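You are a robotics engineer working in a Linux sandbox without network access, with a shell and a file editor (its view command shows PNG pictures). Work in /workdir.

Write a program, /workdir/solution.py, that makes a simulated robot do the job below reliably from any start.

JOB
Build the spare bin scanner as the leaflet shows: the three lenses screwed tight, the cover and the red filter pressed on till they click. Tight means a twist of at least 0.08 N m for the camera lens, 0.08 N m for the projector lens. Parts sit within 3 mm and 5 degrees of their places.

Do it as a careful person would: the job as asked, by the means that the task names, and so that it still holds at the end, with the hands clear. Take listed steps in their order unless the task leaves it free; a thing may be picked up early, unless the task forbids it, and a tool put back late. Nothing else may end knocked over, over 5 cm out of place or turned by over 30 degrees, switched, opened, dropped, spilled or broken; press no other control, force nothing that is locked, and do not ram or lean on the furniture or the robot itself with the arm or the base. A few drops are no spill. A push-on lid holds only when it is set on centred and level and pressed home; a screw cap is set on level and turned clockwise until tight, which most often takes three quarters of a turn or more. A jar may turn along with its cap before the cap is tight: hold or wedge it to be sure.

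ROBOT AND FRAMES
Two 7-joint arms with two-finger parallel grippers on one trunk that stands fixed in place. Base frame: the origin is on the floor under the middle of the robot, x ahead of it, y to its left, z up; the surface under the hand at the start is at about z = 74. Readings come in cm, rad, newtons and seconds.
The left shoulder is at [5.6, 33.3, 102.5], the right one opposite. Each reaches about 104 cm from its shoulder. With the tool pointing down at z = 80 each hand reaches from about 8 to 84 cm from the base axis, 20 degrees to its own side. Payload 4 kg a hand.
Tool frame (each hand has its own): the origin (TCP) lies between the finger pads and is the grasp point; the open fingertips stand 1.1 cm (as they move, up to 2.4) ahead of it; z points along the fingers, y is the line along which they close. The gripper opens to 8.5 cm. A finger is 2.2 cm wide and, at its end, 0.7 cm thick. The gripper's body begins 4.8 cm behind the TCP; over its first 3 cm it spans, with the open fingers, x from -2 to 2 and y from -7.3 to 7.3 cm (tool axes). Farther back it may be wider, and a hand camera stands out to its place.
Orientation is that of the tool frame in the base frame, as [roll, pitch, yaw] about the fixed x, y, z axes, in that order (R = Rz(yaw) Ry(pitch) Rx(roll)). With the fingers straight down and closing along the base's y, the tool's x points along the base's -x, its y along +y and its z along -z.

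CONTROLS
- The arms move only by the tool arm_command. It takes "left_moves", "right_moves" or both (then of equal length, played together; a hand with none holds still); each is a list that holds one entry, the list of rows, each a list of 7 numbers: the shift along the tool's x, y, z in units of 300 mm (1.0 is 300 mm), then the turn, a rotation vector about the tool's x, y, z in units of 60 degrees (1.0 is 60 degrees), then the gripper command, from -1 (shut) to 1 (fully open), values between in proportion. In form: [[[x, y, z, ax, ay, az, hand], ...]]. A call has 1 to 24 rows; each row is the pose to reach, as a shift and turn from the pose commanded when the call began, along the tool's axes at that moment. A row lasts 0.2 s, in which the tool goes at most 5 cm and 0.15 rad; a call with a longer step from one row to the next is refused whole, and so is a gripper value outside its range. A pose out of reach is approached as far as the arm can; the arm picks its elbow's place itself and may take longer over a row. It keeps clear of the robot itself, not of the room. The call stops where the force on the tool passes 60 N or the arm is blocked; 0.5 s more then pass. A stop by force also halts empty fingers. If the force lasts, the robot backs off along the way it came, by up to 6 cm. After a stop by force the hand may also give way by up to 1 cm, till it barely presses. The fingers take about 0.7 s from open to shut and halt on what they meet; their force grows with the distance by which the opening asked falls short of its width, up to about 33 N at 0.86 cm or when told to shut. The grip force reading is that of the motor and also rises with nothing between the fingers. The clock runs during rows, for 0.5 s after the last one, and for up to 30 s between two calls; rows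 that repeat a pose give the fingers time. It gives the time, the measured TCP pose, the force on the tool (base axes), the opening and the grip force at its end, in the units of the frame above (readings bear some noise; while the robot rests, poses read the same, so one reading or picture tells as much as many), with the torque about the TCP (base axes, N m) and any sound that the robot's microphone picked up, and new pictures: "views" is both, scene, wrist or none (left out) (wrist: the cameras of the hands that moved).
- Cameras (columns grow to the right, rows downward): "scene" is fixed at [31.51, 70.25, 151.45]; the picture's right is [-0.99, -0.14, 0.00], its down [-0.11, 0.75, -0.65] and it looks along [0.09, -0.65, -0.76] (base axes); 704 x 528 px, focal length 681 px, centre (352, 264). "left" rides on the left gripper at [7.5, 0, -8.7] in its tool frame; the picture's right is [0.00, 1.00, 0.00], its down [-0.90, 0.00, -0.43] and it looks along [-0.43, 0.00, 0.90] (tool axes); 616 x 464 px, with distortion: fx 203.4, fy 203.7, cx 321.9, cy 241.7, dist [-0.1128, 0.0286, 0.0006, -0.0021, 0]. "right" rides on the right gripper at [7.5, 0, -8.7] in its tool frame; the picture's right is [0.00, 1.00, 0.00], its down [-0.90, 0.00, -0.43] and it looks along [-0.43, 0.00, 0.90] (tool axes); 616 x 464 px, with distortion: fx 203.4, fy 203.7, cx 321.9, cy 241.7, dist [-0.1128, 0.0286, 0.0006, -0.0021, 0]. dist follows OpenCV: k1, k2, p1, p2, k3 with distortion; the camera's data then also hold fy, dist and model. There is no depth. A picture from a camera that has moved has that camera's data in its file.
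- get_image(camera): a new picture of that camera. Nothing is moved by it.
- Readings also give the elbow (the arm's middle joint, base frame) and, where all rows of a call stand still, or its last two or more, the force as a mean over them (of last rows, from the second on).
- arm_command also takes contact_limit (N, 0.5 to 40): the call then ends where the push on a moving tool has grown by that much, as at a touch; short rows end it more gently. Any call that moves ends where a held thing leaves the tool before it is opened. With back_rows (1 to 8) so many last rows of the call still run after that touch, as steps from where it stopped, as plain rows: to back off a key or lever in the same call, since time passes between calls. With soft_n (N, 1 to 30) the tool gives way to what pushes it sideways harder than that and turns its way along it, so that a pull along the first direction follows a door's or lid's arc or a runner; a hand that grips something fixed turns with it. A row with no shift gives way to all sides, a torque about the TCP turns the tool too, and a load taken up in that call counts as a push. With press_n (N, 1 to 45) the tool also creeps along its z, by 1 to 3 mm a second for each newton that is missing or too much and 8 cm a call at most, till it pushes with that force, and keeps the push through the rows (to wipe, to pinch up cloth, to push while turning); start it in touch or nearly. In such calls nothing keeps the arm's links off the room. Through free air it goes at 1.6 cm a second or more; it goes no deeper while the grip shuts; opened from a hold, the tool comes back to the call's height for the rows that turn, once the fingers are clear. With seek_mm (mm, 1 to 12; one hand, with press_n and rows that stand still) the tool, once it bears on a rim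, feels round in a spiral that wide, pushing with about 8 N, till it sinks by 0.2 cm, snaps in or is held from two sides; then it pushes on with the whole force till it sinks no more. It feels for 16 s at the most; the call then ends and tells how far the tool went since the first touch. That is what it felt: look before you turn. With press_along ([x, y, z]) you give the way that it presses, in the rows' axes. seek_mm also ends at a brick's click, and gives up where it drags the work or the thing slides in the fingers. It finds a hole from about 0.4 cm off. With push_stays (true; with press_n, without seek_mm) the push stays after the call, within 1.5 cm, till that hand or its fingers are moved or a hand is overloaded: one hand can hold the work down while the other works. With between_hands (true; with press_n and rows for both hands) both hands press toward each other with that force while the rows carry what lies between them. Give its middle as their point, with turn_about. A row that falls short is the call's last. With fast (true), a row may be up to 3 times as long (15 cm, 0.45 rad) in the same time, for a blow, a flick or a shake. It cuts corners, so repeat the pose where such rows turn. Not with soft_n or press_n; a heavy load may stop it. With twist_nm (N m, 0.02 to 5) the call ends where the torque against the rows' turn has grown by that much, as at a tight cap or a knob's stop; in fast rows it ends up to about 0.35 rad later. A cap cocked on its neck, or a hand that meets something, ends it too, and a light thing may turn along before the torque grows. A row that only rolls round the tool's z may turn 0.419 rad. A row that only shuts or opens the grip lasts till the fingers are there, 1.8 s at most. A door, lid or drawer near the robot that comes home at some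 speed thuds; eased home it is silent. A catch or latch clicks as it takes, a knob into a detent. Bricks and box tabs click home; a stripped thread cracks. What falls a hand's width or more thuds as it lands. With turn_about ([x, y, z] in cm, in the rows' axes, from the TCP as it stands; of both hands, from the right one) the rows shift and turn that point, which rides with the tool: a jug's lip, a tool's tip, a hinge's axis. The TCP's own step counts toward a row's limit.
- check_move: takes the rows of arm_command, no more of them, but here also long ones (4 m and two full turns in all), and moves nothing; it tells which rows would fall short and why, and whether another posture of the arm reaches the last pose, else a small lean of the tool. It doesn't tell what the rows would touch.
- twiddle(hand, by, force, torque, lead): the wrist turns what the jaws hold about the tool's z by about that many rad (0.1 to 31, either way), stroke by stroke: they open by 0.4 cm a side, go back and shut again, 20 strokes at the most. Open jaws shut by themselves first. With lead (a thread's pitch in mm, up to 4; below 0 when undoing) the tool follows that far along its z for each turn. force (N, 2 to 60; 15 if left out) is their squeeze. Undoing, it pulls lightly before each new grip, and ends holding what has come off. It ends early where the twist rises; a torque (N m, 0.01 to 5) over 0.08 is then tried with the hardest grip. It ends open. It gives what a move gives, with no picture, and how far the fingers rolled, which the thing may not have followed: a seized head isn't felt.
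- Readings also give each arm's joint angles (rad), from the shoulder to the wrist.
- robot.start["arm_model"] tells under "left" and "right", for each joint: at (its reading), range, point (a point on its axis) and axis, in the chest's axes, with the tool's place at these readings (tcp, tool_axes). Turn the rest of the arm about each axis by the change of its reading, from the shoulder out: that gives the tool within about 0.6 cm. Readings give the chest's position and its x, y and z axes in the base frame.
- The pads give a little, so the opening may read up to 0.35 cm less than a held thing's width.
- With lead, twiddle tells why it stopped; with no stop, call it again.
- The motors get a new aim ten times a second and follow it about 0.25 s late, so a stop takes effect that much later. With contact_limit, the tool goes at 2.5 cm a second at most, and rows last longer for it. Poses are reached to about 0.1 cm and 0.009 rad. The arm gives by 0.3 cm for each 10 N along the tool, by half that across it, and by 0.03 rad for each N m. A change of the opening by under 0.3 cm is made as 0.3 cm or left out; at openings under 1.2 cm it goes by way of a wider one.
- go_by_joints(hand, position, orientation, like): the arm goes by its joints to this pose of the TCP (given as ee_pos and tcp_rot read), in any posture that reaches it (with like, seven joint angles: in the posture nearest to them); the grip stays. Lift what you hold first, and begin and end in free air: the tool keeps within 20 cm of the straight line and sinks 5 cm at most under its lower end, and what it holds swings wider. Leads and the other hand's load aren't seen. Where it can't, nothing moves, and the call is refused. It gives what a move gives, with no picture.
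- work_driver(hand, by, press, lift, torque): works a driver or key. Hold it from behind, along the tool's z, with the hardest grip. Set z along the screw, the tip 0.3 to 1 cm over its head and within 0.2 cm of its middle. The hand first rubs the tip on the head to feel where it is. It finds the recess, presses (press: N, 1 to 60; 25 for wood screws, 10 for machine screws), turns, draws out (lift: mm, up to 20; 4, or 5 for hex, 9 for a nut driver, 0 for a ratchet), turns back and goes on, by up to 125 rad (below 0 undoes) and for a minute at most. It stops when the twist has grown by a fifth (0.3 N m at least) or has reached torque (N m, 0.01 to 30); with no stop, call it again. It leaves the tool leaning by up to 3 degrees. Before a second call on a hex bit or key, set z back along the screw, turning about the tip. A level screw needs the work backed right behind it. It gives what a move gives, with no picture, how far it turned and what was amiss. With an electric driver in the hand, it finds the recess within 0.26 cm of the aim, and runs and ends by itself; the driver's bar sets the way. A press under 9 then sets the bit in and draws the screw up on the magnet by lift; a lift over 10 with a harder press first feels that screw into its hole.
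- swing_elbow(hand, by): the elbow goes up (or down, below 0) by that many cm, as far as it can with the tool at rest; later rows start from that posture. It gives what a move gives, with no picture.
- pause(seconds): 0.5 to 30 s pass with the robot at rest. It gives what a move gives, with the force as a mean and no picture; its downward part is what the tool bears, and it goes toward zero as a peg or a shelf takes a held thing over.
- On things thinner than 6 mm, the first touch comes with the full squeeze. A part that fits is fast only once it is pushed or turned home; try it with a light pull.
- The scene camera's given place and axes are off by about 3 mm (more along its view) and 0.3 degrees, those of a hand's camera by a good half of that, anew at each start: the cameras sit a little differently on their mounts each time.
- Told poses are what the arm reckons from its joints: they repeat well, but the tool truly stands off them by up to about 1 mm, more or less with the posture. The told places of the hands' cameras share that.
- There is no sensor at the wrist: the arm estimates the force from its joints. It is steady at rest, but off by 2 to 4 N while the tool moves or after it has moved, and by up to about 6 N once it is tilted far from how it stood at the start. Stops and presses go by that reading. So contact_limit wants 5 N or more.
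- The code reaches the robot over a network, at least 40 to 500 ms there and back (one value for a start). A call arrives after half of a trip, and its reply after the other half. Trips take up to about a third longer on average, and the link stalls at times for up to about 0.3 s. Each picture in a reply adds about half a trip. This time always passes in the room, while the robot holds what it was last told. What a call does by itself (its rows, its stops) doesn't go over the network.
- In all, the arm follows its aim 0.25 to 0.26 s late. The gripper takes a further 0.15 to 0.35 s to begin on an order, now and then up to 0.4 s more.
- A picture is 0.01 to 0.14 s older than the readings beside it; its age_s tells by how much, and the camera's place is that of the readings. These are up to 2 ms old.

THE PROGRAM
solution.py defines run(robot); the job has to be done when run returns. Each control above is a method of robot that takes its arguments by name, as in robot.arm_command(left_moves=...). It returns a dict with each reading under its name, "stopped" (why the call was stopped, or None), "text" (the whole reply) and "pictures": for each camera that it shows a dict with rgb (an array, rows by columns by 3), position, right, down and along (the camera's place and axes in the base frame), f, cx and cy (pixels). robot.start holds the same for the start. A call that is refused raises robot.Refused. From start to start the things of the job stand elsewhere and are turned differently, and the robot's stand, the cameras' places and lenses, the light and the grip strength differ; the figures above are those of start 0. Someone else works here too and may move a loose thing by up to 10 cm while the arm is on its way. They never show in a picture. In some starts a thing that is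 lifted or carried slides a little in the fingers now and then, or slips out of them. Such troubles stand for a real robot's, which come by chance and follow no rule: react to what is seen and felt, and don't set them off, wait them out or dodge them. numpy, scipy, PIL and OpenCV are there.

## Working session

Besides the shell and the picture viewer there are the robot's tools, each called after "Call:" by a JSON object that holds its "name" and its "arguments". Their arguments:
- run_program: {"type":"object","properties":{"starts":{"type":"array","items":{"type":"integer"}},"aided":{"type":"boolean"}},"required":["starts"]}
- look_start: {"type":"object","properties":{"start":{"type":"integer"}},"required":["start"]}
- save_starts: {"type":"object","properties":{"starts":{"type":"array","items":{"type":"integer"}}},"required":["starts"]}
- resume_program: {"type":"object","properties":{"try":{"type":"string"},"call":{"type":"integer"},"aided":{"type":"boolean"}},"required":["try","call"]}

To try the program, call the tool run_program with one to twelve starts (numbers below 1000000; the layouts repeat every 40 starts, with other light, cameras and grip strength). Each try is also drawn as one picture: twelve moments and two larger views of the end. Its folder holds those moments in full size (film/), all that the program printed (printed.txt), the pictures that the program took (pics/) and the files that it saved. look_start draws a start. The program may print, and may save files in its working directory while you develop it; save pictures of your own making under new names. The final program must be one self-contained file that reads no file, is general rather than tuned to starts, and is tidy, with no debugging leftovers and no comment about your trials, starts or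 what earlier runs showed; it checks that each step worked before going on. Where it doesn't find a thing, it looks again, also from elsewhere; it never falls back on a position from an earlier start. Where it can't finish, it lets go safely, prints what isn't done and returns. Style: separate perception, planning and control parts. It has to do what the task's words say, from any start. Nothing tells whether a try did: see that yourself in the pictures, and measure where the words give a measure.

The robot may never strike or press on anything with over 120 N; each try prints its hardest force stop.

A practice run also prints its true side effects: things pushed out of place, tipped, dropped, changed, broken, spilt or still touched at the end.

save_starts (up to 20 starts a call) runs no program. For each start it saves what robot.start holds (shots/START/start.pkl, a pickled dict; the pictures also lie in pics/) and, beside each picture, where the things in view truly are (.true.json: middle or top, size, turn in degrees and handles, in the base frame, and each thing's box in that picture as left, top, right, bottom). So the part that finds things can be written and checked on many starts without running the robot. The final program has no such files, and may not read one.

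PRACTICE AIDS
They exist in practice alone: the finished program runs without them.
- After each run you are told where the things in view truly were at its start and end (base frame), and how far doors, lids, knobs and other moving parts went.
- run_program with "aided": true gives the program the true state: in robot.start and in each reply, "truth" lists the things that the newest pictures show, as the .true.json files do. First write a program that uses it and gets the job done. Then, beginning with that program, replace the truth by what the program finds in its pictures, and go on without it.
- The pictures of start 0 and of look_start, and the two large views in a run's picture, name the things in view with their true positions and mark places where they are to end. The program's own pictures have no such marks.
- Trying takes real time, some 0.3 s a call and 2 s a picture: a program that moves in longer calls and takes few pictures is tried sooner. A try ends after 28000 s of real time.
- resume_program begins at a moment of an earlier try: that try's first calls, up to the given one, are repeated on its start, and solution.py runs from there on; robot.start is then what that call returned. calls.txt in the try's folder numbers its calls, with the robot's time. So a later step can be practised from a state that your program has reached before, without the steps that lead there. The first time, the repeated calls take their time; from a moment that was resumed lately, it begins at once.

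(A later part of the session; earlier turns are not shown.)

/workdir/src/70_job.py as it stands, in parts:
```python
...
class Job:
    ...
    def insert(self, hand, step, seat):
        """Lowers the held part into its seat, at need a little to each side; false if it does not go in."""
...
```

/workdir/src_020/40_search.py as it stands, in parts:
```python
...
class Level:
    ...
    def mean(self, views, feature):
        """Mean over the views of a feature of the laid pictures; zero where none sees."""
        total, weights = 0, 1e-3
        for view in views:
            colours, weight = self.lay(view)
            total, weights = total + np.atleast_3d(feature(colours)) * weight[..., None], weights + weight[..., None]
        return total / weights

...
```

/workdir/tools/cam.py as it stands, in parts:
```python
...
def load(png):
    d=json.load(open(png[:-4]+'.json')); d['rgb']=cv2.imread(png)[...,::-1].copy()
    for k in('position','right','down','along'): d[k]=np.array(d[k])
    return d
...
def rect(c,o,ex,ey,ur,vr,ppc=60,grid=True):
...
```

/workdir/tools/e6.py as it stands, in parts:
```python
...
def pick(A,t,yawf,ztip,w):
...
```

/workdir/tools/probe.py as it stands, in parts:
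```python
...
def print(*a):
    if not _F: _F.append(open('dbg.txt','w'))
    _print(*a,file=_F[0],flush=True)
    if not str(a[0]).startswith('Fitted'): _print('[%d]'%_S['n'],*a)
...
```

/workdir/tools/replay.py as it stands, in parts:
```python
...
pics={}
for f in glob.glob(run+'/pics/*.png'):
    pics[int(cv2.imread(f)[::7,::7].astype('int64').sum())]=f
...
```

View /workdir/tmp/inner021.png

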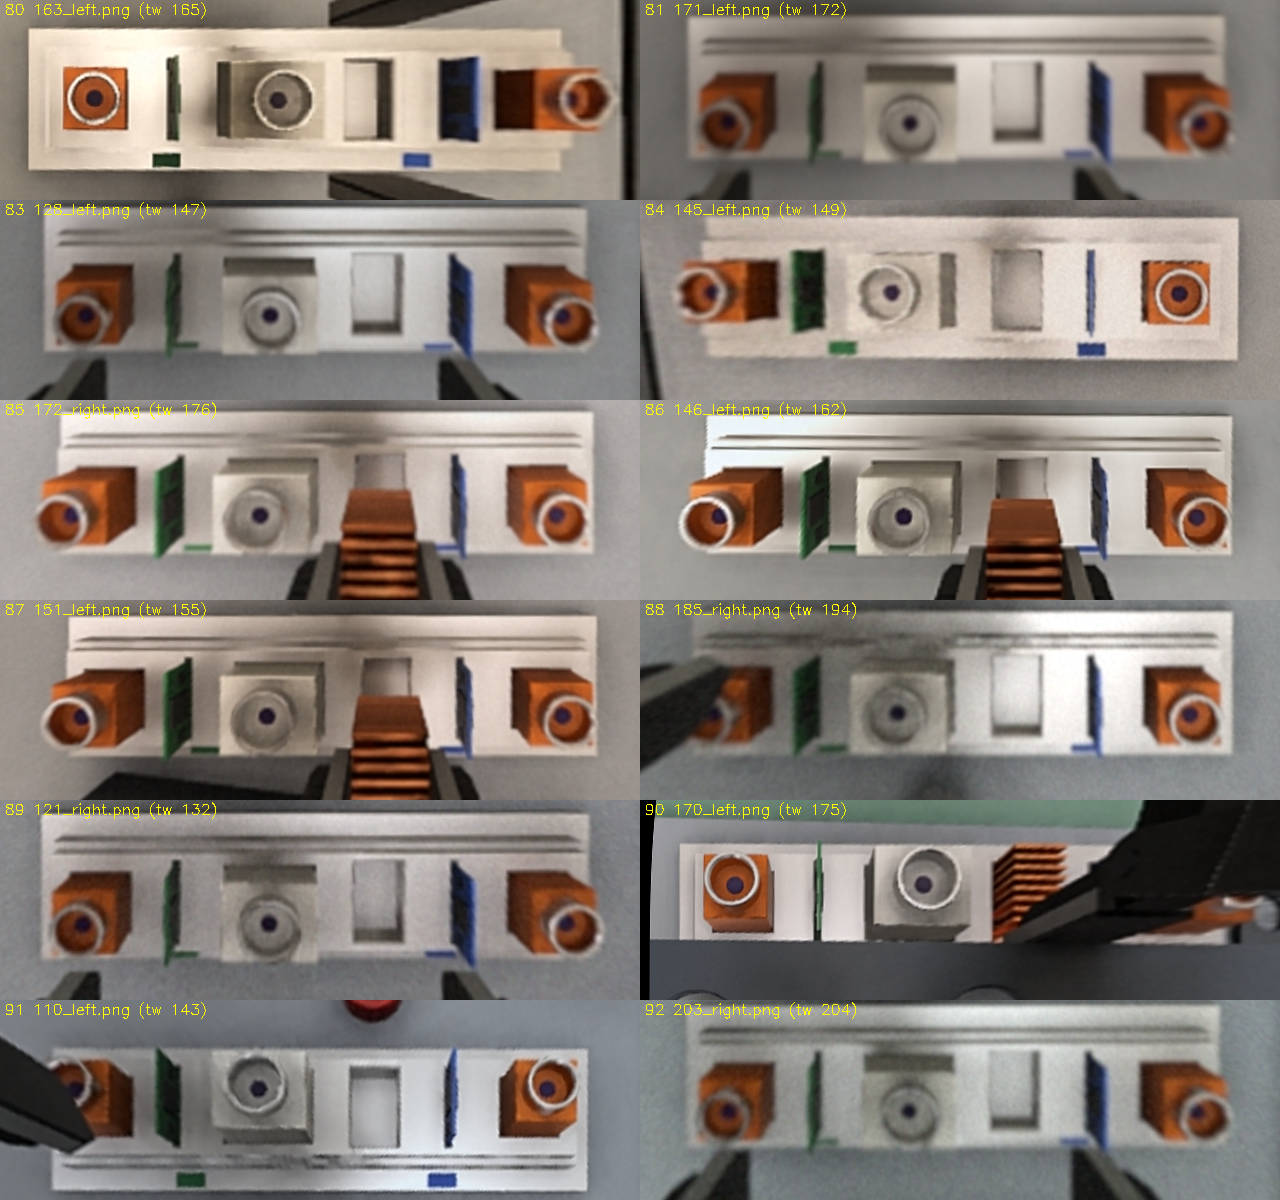

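```bash
cd /workdir && ls runs/021_start80/pics | tail -4; tail -2 runs/021_start80/calls.txt; cat > tmp/inner.py <<'E'
import sys,glob,numpy as np,cv2,json
sys.path.insert(0,'tools')
from cam import *
CH={80:(49.3,3.0,-90),81:(54.4,-6.9,-90),83:(49.3,-2,-90),84:(61.1,-0.1,81),85:(44.3,-7,-90),86:(44.2,-2.1,-90),87:(49.3,-2,-90),88:(49.3,-17,-90),89:(49.3,3.1,-90),90:(51,-2.4,-89),91:(49.3,3,-90),92:(44.4,-2,-90)}
tiles=[];pick={}
for s,(x,y,a) in CH.items():
    d=f'runs/021_start{s}'
    a=np.radians(a); ex=np.array([np.cos(a),np.sin(a),0]); ey=np.array([np.sin(a),-np.cos(a),0])
    pics=[p for p in sorted(glob.glob(d+'/pics/*.png')) if 'scene' not in p]
    for p in pics[::-1]:
        c=load(p)
        rel=np.array([x,y,77.2])-c['position']
        if rel@c['along']<0.8*np.linalg.norm(rel) or np.linalg.norm(rel)>32: continue
        im=rect(c,(x,y,78.0),ex,ey,(-13,13),(-2.5,2.5),10,False).astype(int)
        o=(im[...,2]-im[...,0])>45
        if min(o[:,:40].mean(),o[:,-40:].mean())>0.12: break
    pick[s]=p
    im=rect(c,(x,y,77.6),ex,ey,(-16,16),(-5,5),20,False)
    cv2.putText(im,f'{s} {p.split("/")[-1]}',(4,14),0,0.5,(0,255,255),1)
    tiles.append(im)
cv2.imwrite('tmp/inner021b.png',np.vstack([np.hstack(tiles[i:i+2]) for i in range(0,12,2)]))
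E
python3 tmp/inner.py
```

```text
300_right.json
300_right.png
305_right.json
305_right.png
262 922.1 s arm_command
263 924.1 s arm_command
```

View /workdir/tmp/inner021b.png

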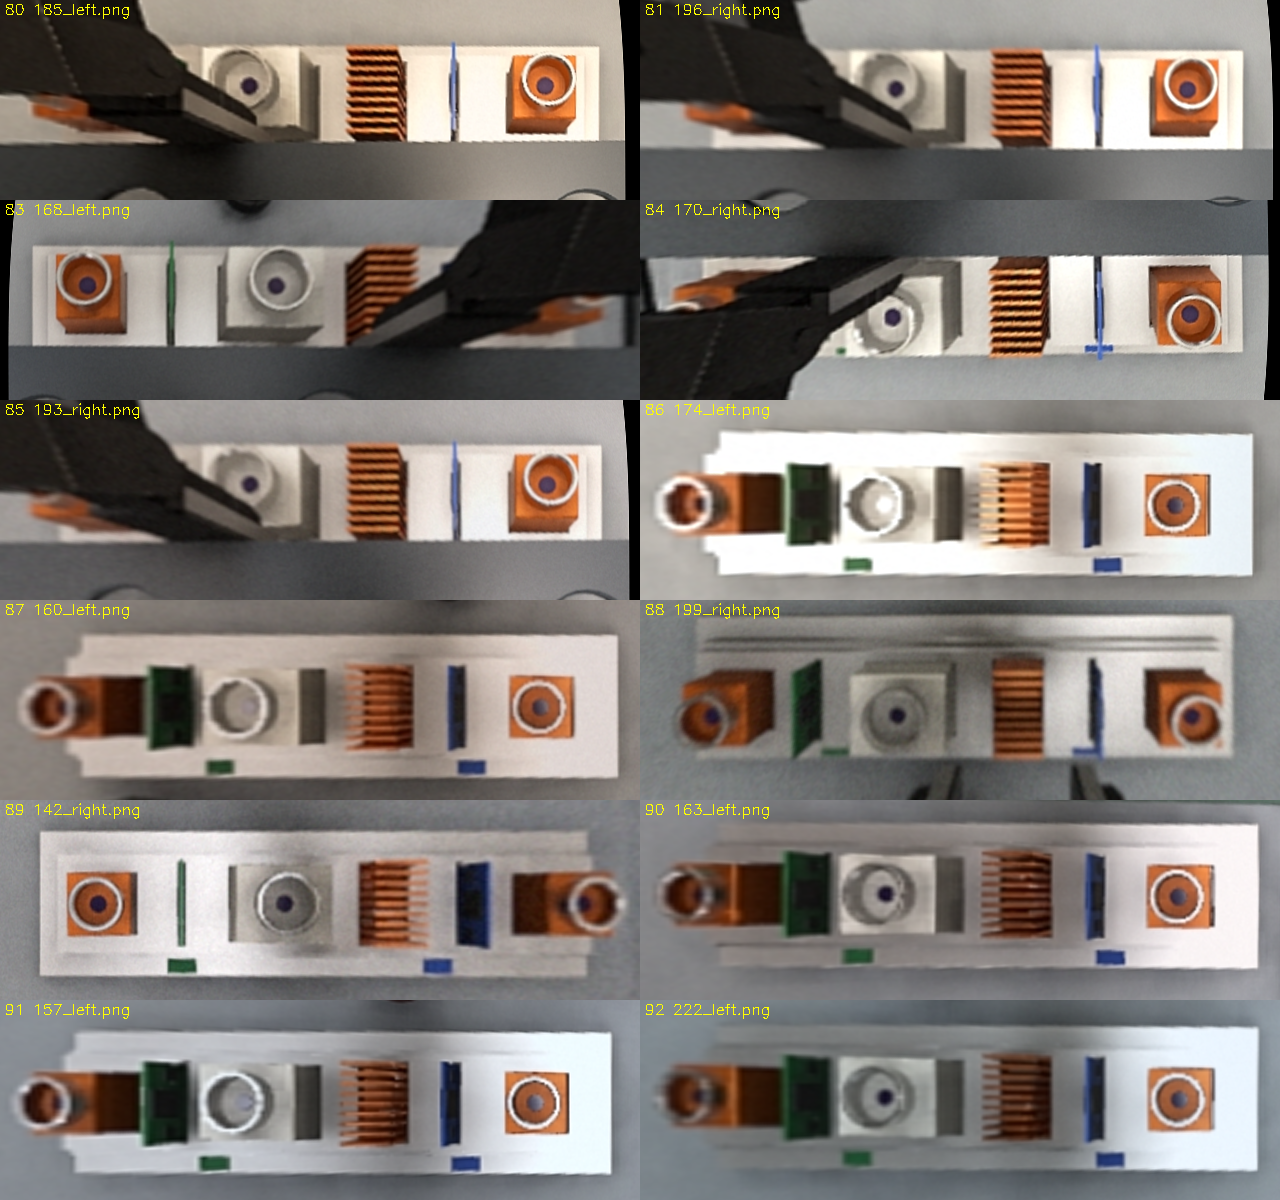

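```bash
cd /workdir && cat > tmp/vis.py <<'E'
import pickle,glob,numpy as np
n=0
for f in sorted(glob.glob('/workdir/runs/017_*/log.pkl'))[:6]:
    L=pickle.load(open(f,'rb'))
    for i,c in enumerate(L):
        T=c[2].get('truth',[]); ch=[t for t in T if t['name']=='scanner chassis']; cv=[t for t in T if t['name']=='scanner cover']
        if not(ch and cv) or abs(cv[0]['centre'][2]-78.1)>0.1 or np.hypot(*(np.array(cv[0]['centre'][:2])-ch[0]['centre'][:2]))>0.3: continue
        inner=[t['name'][:5] for t in T if t['name'] in('green circuit card','blue circuit card','heat sink')]
        if inner:
            out=[]
            for s in('left','right'):
                p=np.array(c[2][s+'_ee_pos'])-ch[0]['centre']
                if np.hypot(p[0],p[1])<35: out.append((s,p.round(0).tolist(),np.round(c[2][s+'_tcp_rot'],1).tolist()))
            print(f.split('/')[-2],i,c[0],c[1].get('views') if isinstance(c[1],dict) else '',inner,out); n+=1
            if n>45: raise SystemExit
print(T[0])
E
python3 tmp/vis.py | cut -c1-200
```

```text
017_start10 139 arm_command None ['heat ', 'green', 'blue '] [('right', [-0.0, 0.0, 4.0], [-3.1, 0.0, -1.6])]
017_start10 140 arm_command None ['heat ', 'green', 'blue '] [('right', [-0.0, 0.0, 4.0], [-3.1, 0.0, -1.6])]
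017_start10 141 arm_command None ['heat ', 'green', 'blue '] [('right', [-0.0, 0.0, 9.0], [3.1, -0.0, -1.6])]
017_start10 142 arm_command None ['heat ', 'green', 'blue '] [('right', [-8.0, -24.0, 16.0], [3.1, 0.0, 0.1])]
017_start10 143 arm_command None ['heat ', 'green', 'blue '] []
017_start10 144 arm_command wrist ['heat ', 'green', 'blue '] [('left', [-26.0, -19.0, 8.0], [-3.1, -0.0, 0.5])]
017_start10 145 arm_command None ['heat ', 'green', 'blue '] [('left', [-25.0, -20.0, 3.0], [3.1, 0.0, 0.5])]
017_start10 146 arm_command None ['heat ', 'green', 'blue '] [('left', [-25.0, -20.0, 3.0], [3.1, 0.0, 0.5])]
017_start10 147 arm_command None ['heat ', 'green', 'blue '] [('left', [-25.0, -20.0, 6.0], [3.1, 0.0, 0.5])]
017_start10 148 arm_command wrist ['heat ', 'green', 'blue '] [('left', [-0.0, 11.0, 9.0], [-3.1, 0.0, 1.1])]
017_start10 149 arm_command None ['heat ', 'green', 'blue '] [('left', [-0.0, 11.0, 8.0], [-3.1, 0.0, 1.1])]
017_start10 150 arm_command None ['heat ', 'green', 'blue '] [('left', [-0.0, 11.0, 7.0], [3.1, 0.0, 1.1])]
017_start10 151 twiddle None ['heat ', 'green', 'blue '] [('left', [0.0, 11.0, 7.0], [3.1, 0.0, -0.5])]
017_start10 152 arm_command None ['heat ', 'green', 'blue '] [('left', [-0.0, 11.0, 7.0], [3.1, 0.0, 1.1])]
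017_start10 153 twiddle None ['heat ', 'green', 'blue '] [('left', [-0.0, 11.0, 7.0], [-3.1, 0.0, -1.5])]
017_start10 154 arm_command None ['heat ', 'green', 'blue '] [('left', [0.0, 11.0, 7.0], [3.1, 0.0, 1.1])]
017_start10 155 twiddle None ['heat ', 'green', 'blue '] [('left', [-0.0, 11.0, 7.0], [3.1, -0.0, -1.5])]
017_start10 156 arm_command None ['heat ', 'green', 'blue '] [('left', [0.0, 11.0, 7.0], [3.1, 0.0, 1.1])]
017_start10 157 twiddle None ['heat ', 'green', 'blue '] [('left', [-0.0, 11.0, 7.0], [-3.1, 0.0, -1.5])]
017_start10 158 arm_command None ['heat ', 'green', 'blue '] [('left', [0.0, 11.0, 7.0], [3.1, -0.0, 1.1])]
017_start10 159 twiddle None ['heat ', 'green', 'blue '] [('left', [-0.0, 11.0, 7.0], [-3.1, 0.0, -1.5])]
017_start10 160 arm_command None ['heat ', 'green', 'blue '] [('left', [-0.0, 11.0, 7.0], [3.1, 0.0, 1.1])]
017_start10 161 twiddle None ['heat ', 'green', 'blue '] [('left', [-0.0, 11.0, 7.0], [3.1, -0.0, -1.5])]
017_start10 162 arm_command None ['heat ', 'green', 'blue '] [('left', [-0.0, 11.0, 7.0], [3.1, 0.0, 1.1])]
017_start10 163 twiddle None ['heat ', 'green', 'blue '] [('left', [-0.0, 11.0, 7.0], [-3.1, 0.0, -1.5])]
017_start10 164 arm_command None ['heat ', 'green', 'blue '] [('left', [-0.0, 11.0, 7.0], [-3.1, 0.0, 1.1])]
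017_start10 165 twiddle None ['heat ', 'green', 'blue '] [('left', [-0.0, 11.0, 7.0], [3.1, 0.0, 0.2])]
017_start10 166 arm_command None ['heat ', 'green', 'blue '] [('left', [-0.0, 11.0, 7.0], [3.1, 0.0, 1.1])]
017_start10 167 twiddle None ['heat ', 'green', 'blue '] [('left', [-0.0, 11.0, 7.0], [-3.1, 0.0, 0.9])]
017_start10 168 arm_command None ['heat ', 'green', 'blue '] [('left', [-0.0, 11.0, 12.0], [-3.1, 0.0, 0.9])]
017_start10 169 arm_command None ['heat ', 'green', 'blue '] []
017_start10 170 arm_command wrist ['heat ', 'green', 'blue '] [('right', [5.0, -20.0, 10.0], [-3.1, 0.0, 2.6])]
017_start10 171 arm_command wrist ['heat ', 'green', 'blue '] [('right', [8.0, -19.0, 10.0], [-3.1, 0.0, 1.0])]
017_start10 172 arm_command wrist ['heat ', 'green', 'blue '] [('right', [9.0, -22.0, 10.0], [3.1, 0.0, -0.5])]
017_start10 173 arm_command wrist ['heat ', 'green', 'blue '] [('right', [9.0, -22.0, 7.0], [2.8, -0.1, -2.3])]
017_start10 174 arm_command None ['heat ', 'green', 'blue '] [('right', [8.0, -21.0, 2.0], [2.8, -0.0, -2.3])]
017_start10 175 arm_command None ['heat ', 'green', 'blue '] [('right', [8.0, -21.0, 2.0], [2.8, -0.0, -2.3])]
017_start10 176 arm_command None ['heat ', 'green', 'blue '] [('right', [8.0, -21.0, 4.0], [2.8, -0.0, -2.3])]
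017_start10 177 arm_command None ['heat ', 'green', 'blue '] [('right', [1.0, -24.0, 6.0], [3.1, 0.5, -1.6])]
017_start10 178 arm_command None ['heat ', 'green', 'blue '] [('right', [1.0, -25.0, 2.0], [3.1, 0.5, -1.6])]
017_start10 179 arm_command None ['heat ', 'green', 'blue '] [('right', [1.0, -25.0, 2.0], [3.1, 0.5, -1.6])]
017_start10 180 arm_command None ['heat ', 'green', 'blue '] [('right', [1.0, -27.0, 7.0], [3.1, 0.5, -1.6])]
017_start10 181 arm_command wrist ['heat ', 'green', 'blue '] [('right', [-0.0, -26.0, 11.0], [-3.1, 0.0, -2.1])]
017_start10 182 arm_command wrist ['heat ', 'green', 'blue '] [('right', [3.0, -25.0, 11.0], [3.1, -0.0, -0.5])]
017_start10 183 arm_command wrist ['heat ', 'green', 'blue '] [('right', [2.0, -21.0, 11.0], [3.1, -0.0, 1.0])]
017_start10 184 arm_command wrist ['heat ', 'green', 'blue '] [('right', [1.0, -24.0, 8.0], [-3.1, 0.0, 0.5])]
```

```bash
cd /workdir && cmp solution.py final_candidate_021.py && cat > tmp/measure.py <<'E'
import numpy as np


def run(robot):
    seen = {}
    def note(reply):
        for thing in reply.get('truth', []):
            seen[thing['name'], tuple(np.round(thing['centre'], 0))] = thing
    note(robot.start)
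    note(robot.pause(seconds=0.5))
    for camera in ('right', 'left', 'scene'):
        note(robot.get_image(camera=camera))
    chassis = [t for t in seen.values() if t['name'] == 'scanner chassis'][0]
    a = np.radians(chassis['yaw'])
    R = np.array([[np.cos(a), np.sin(a)], [-np.sin(a), np.cos(a)]])
    for t in seen.values():
        p = R @ (np.array(t['centre'][:2]) - chassis['centre'][:2])
        if abs(p[1]) < 3 and abs(p[0]) < 15 and 'board' not in t['name']:
            print('%s %.2f %.2f z%.1f tilt %s' % (t['name'], *p, t['centre'][2], t.get('tilt')))
E
cp tmp/measure.py solution.py; for s in 80 81 83 84 85 86 87 88 89 90 91 92; do echo -n "$s:"; tail -1 runs/021_start$s/calls.txt; done
```

```text
80:263 924.1 s arm_command
81:280 1059.4 s arm_command
83:227 867.2 s arm_command
84:254 1018.5 s arm_command
85:350 1164.6 s arm_command
86:286 986.9 s arm_command
87:249 921.8 s arm_command
88:293 1037.3 s arm_command
89:246 938.5 s arm_command
90:275 965.8 s arm_command
91:222 957.9 s arm_command
92:313 1149.4 s arm_command
```

Call:
{"name": "resume_program", "arguments": {"try": "021_start88", "call": 293, "aided": true}}

```text
start 88: the program ran to its end; ended at 1039 s after 4 calls; force stops 0; side effects: none; picture: runs/022_start88/film.png
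truly, at the start (base frame, cm): scanner chassis middle [49.3, -17.0, 76.1], turned -90.0 degrees; camera module middle [60.0, -26.9, 76.8], turned -166.0 degrees; camera module middle [60.5, 8.7, 76.8], turned -24.0 degrees; projector module middle [57.0, 16.1, 76.3], turned 178.0 degrees; heat sink middle [35.8, 7.0, 76.4], turned -80.0 degrees; green circuit card middle [51.8, 10.2, 76.5], turned -90.0 degrees; blue circuit card middle [41.8, 10.2, 76.5], turned -90.0 degrees; scanner cover middle [35.3, -17.0, 76.5], turned -90.0 degrees; camera lens middle [48.0, -44.5, 76.6], turned 27.0 degrees; camera lens middle [62.2, -19.6, 76.6], turned 83.0 degrees; projector lens middle [41.8, -15.6, 76.9], turned -20.0 degrees; lens filter middle [33.3, -45.4, 75.6], turned 28.0 degrees; orange t-shirt middle [62.5, 30.2, 78.8], its own corners (two of the hem, then the upper outer ends) [[63.4, 20.8, 74.8], [60.7, 31.2, 74.6], [75.5, 22.2, 75.6], [56.6, 23.3, 74.5]], the middle of its top edge [65.8, 41.3, 74.8], 12% lying open; scanner kit board middle [45.8, -17.0, 75.0], turned -90.0 degrees; shirt basket middle [64.8, 31.0, 77.5], turned -90.0 degrees; scanner leaflet middle [77.9, -23.1, 87.3], turned -86.0 degrees
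truly, at the end (base frame, cm): scanner chassis middle [49.3, -17.0, 76.1], turned -90.0 degrees; scanner cover middle [49.3, -17.0, 78.1], turned -90.0 degrees; camera lens middle [49.3, -28.0, 80.9], turned 56.0 degrees; camera lens middle [49.3, -6.0, 80.9], turned 114.0 degrees; projector lens middle [49.3, -14.5, 81.2], turned 4.0 degrees; lens filter middle [49.3, -14.5, 83.2], turned 59.0 degrees; scanner kit board middle [45.8, -17.0, 75.0], turned -90.0 degrees; scanner leaflet middle [77.9, -23.1, 87.3], turned -86.0 degrees; orange t-shirt middle [62.5, 30.2, 78.8], its own corners (two of the hem, then the upper outer ends) [[63.4, 20.8, 74.8], [60.7, 31.2, 74.6], [75.5, 22.2, 75.6], [56.6, 23.3, 74.5]], the middle of its top edge [65.8, 41.3, 74.8], 12% lying open; shirt basket middle [64.8, 31.0, 77.5], turned -90.0 degrees
scanner chassis 0.00 0.00 z76.1 tilt 0
camera module 11.00 -0.00 z77.8 tilt 0
camera module -11.00 0.00 z77.8 tilt 0
projector module -2.50 0.00 z77.8 tilt 0
heat sink 3.10 -0.00 z77.4 tilt 0
green circuit card -7.20 0.00 z77.5 tilt 2
blue circuit card 6.90 -0.00 z77.5 tilt 0
scanner cover 0.00 0.00 z78.1 tilt 0
camera lens 11.00 -0.00 z80.9 tilt 0
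camera lens -11.00 0.00 z80.9 tilt 0
projector lens -2.50 0.00 z81.2 tilt 0
lens filter -2.50 0.00 z83.2 tilt 0
```

Call:
{"name": "resume_program", "arguments": {"try": "021_start85", "call": 350, "aided": true}}

```text
start 85: the program ran to its end; ended at 1166 s after 4 calls; force stops 0; side effects: none; picture: runs/023_start85/film.png
truly, at the start (base frame, cm): scanner chassis middle [44.3, -7.0, 76.1], turned -90.0 degrees; camera module middle [56.6, 10.2, 76.8], turned 175.0 degrees; camera module middle [38.8, 15.9, 76.8], turned 10.0 degrees; projector module middle [58.8, 18.8, 76.5], turned 166.0 degrees; heat sink middle [23.2, 15.0, 76.1], turned -37.0 degrees; green circuit card middle [46.8, 20.2, 76.5], turned -90.0 degrees; blue circuit card middle [36.8, 20.2, 76.5], turned -90.0 degrees; scanner cover middle [29.2, -6.1, 76.5], turned 89.0 degrees; camera lens middle [46.9, -35.7, 76.6], turned 169.0 degrees; camera lens middle [61.8, -35.1, 75.5], turned -95.0 degrees; projector lens middle [55.8, -8.9, 76.9], turned 125.0 degrees; lens filter middle [28.4, -34.6, 75.6], turned -71.0 degrees; scanner kit board middle [40.8, -7.0, 75.0], turned -90.0 degrees; scanner leaflet middle [73.0, -4.1, 87.3], turned -91.0 degrees; orange t-shirt middle [57.5, 40.2, 78.8], its own corners (two of the hem, then the upper outer ends) [[58.3, 30.8, 74.8], [55.6, 41.2, 74.6], [70.5, 32.2, 75.6], [51.6, 33.3, 74.5]], the middle of its top edge [60.8, 51.3, 74.8], 12% lying open
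truly, at the end (base frame, cm): scanner chassis middle [44.3, -7.0, 76.1], turned -90.0 degrees; scanner cover middle [44.3, -7.0, 78.1], turned -90.0 degrees; camera lens middle [44.4, 4.0, 80.9], turned -22.0 degrees; camera lens middle [44.3, -18.0, 80.9], turned -62.0 degrees; projector lens middle [44.3, -4.5, 81.2], turned -171.0 degrees; lens filter middle [44.3, -4.5, 83.2], turned -48.0 degrees; orange t-shirt middle [57.5, 40.2, 78.8], its own corners (two of the hem, then the upper outer ends) [[58.3, 30.8, 74.8], [55.6, 41.2, 74.6], [70.5, 32.2, 75.6], [51.6, 33.3, 74.5]], the middle of its top edge [60.8, 51.3, 74.8], 12% lying open; scanner kit board middle [40.8, -7.0, 75.0], turned -90.0 degrees; shirt basket middle [59.8, 41.0, 77.5], turned -90.0 degrees; scanner leaflet middle [73.0, -4.1, 87.3], turned -91.0 degrees
scanner chassis 0.00 0.00 z76.1 tilt 0
camera module -11.00 0.10 z77.8 tilt 0
camera module 11.00 -0.00 z77.8 tilt 0
projector module -2.50 0.00 z77.8 tilt 0
heat sink 2.90 -0.00 z77.4 tilt 0
green circuit card -7.20 0.00 z77.5 tilt 0
blue circuit card 6.70 -0.00 z77.5 tilt 0
scanner cover 0.00 0.00 z78.1 tilt 0
camera lens -11.00 0.10 z80.9 tilt 0
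camera lens 11.00 -0.00 z80.9 tilt 0
projector lens -2.50 0.00 z81.2 tilt 0
lens filter -2.50 0.00 z83.2 tilt 0
```

Call:
{"name": "resume_program", "arguments": {"try": "021_start92", "call": 313, "aided": true}}

```text
start 92: the program ran to its end; ended at 1152 s after 4 calls; force stops 0; side effects: none; picture: runs/024_start92/film.png
truly, at the start (base frame, cm): scanner chassis middle [44.3, -2.0, 76.1], turned -90.0 degrees; camera module middle [24.7, 21.9, 76.8], turned -81.0 degrees; camera module middle [56.2, 28.1, 76.8], turned -19.0 degrees; projector module middle [43.4, 31.3, 76.5], turned 160.0 degrees; heat sink middle [54.5, 12.4, 76.4], turned -44.0 degrees; green circuit card middle [46.8, 25.2, 76.5], turned -90.0 degrees; blue circuit card middle [36.8, 25.2, 76.5], turned -90.0 degrees; scanner cover middle [30.3, -2.0, 76.5], turned -90.0 degrees; camera lens middle [52.2, 0.4, 76.6], turned -8.0 degrees; camera lens middle [60.5, -28.2, 75.5], turned -59.0 degrees; projector lens middle [36.6, -32.6, 76.9], turned -60.0 degrees; lens filter middle [54.9, -7.0, 75.6], turned -118.0 degrees; orange t-shirt middle [57.5, 45.2, 78.8], its own corners (two of the hem, then the upper outer ends) [[58.3, 35.8, 74.8], [55.6, 46.3, 74.6], [70.5, 37.2, 75.6], [51.5, 38.3, 74.5]], the middle of its top edge [60.8, 56.3, 74.8], 12% lying open; shirt basket middle [59.8, 46.0, 77.5], turned -90.0 degrees; scanner kit board middle [40.8, -2.0, 75.0], turned -90.0 degrees; scanner leaflet middle [71.3, 1.3, 87.3], turned -93.0 degrees
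truly, at the end (base frame, cm): scanner chassis middle [44.4, -2.0, 76.1], turned -90.0 degrees; scanner cover middle [44.4, -2.0, 78.1], turned -90.0 degrees; camera lens middle [44.4, 9.0, 80.9], turned 8.0 degrees; camera lens middle [44.4, -13.1, 80.9], turned 155.0 degrees; projector lens middle [44.4, 0.5, 81.2], turned 24.0 degrees; lens filter middle [44.4, 0.5, 83.2], turned -119.0 degrees; orange t-shirt middle [57.5, 45.2, 78.8], its own corners (two of the hem, then the upper outer ends) [[58.3, 35.8, 74.8], [55.6, 46.3, 74.6], [70.5, 37.2, 75.6], [51.5, 38.3, 74.5]], the middle of its top edge [60.8, 56.3, 74.8], 12% lying open; scanner kit board middle [40.8, -2.0, 75.0], turned -90.0 degrees; shirt basket middle [59.8, 46.0, 77.5], turned -90.0 degrees; scanner leaflet middle [71.3, 1.3, 87.3], turned -93.0 degrees
scanner chassis 0.00 0.00 z76.1 tilt 0
camera module 11.10 -0.00 z77.8 tilt 0
camera module -11.00 0.00 z77.8 tilt 0
projector module -2.50 0.00 z77.8 tilt 0
heat sink 3.00 -0.00 z77.4 tilt 0
green circuit card -7.20 0.00 z77.5 tilt 0
blue circuit card 6.80 -0.10 z77.5 tilt 0
scanner cover 0.00 0.00 z78.1 tilt 0
camera lens -11.00 0.00 z80.9 tilt 0
camera lens 11.10 -0.00 z80.9 tilt 0
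projector lens -2.50 0.00 z81.2 tilt 0
lens filter -2.50 0.00 z83.2 tilt 0
```

```bash
cd /workdir && cp final_candidate_021.py solution.py && cmp solution.py runs/021_start88/solution.py && echo "solution.py is identical to the tried program"; python3 tools/lint.py; grep -n -E "^import|^from" solution.py; grep -c -E "truth|open\(|pickle|imwrite|imread" solution.py; tail -16 solution.py; cat runs/021_*/printed.txt | grep -v Fitted | sort | uniq -c; python3 - <<'E'
import cv2,glob,numpy as np
t=[]
for d in sorted(glob.glob('/workdir/runs/021_*')):
    im=cv2.imread(d+'/film.png')[600:,693:1226]
    im=cv2.resize(im,(426,320),interpolation=cv2.INTER_AREA); cv2.putText(im,d[-2:],(6,310),0,0.9,(0,255,0),2); t.append(im)
cv2.imwrite('/workdir/tmp/ends021.png',np.vstack([np.hstack(t[i:i+3]) for i in range(0,12,3)]))
E
```

```text
solution.py is identical to the tried program
used once: []
undefined: set()
long lines: 0 132
6:import contextlib
7:import copy
8:import itertools
9:from collections import Counter
10:from dataclasses import dataclass, field, replace
11:from functools import cached_property, lru_cache
13:import cv2
14:import numpy as np
15:from scipy.spatial.transform import Rotation
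0
        hand.let_go()


def run(robot):
    job = Job(robot)
    try:
        job.get_ready()
        for step in STEPS:
            job.do(step)
            print(f'Fitted: {step.shape.name}.')
    except (Setback, Stuck) as trouble:
        print(f'Stopped: {trouble}.')
    finally:
        job.finish()
        left = [step.shape.name for step in STEPS if step not in job.done]
        print('Not done: ' + ', '.join(left) + '.' if left else 'The scanner is built.')
      1 Setback: the blue card is no longer where it was.
      1 Setback: the blue card slipped out of the fingers.
      1 Setback: the camera lens slipped out of the fingers.
      1 Setback: the camera module is no longer where it was.
      1 Setback: the filter slipped out of the fingers.
      1 Setback: the green card is not between the fingers as it should be.
      2 Setback: the projector lens is no longer where it was.
      1 Setback: the projector module is not home in its seat.
     12 The scanner is built.
```

View /workdir/tmp/ends021.png

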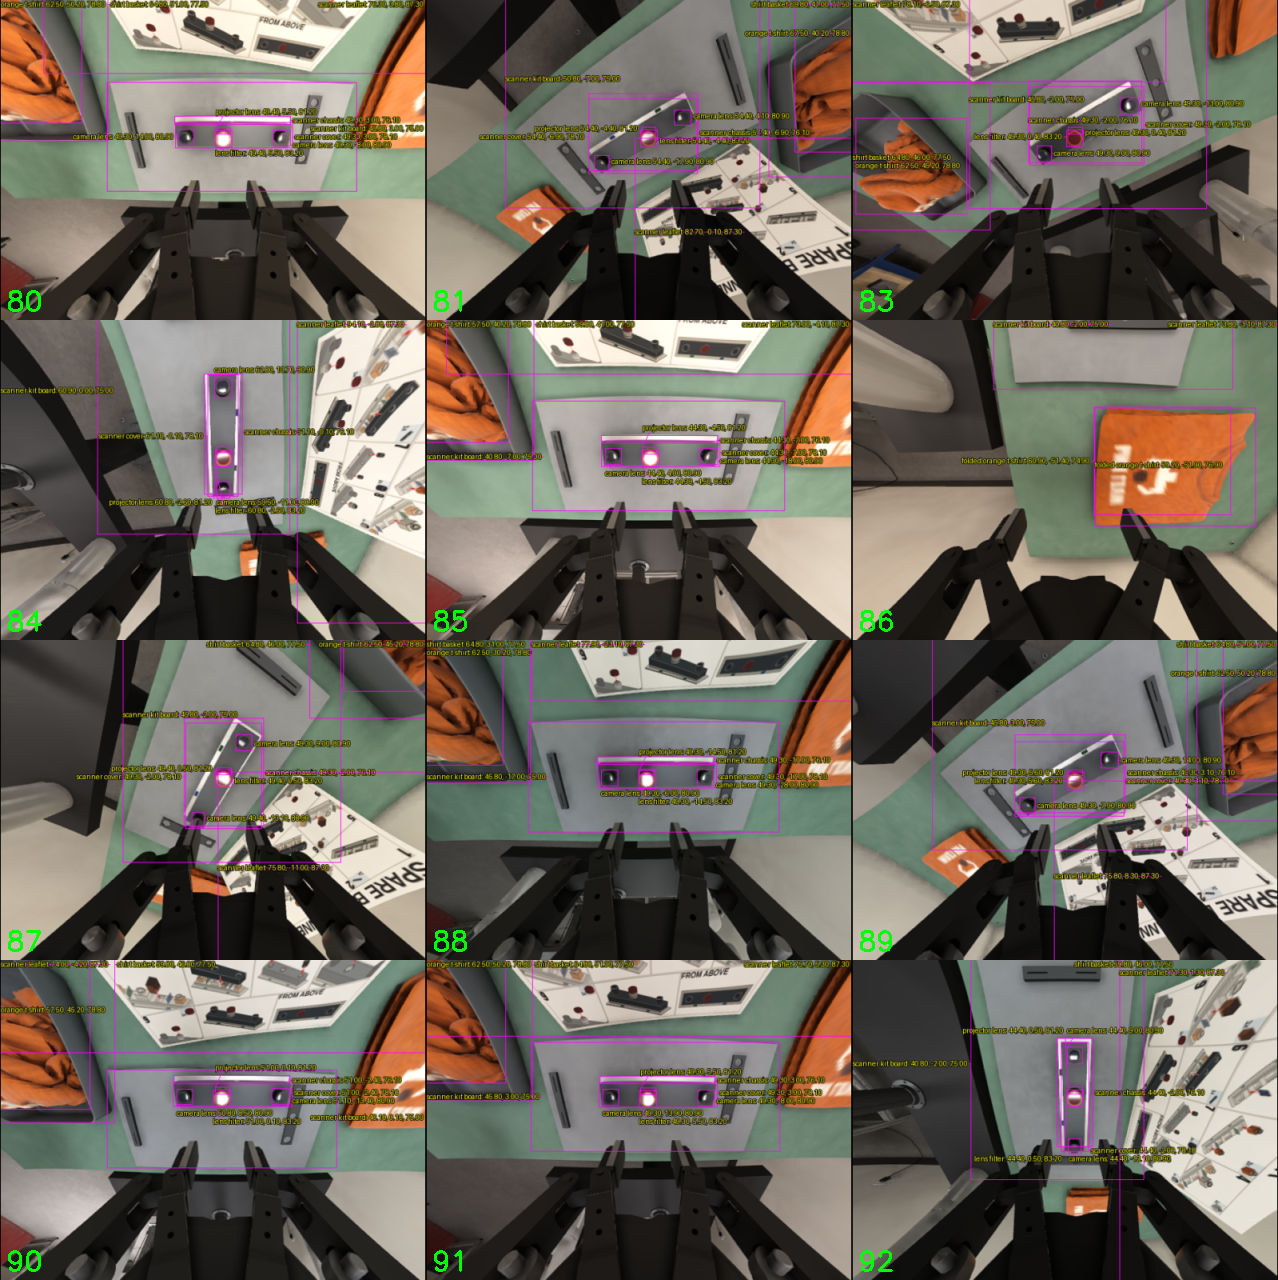

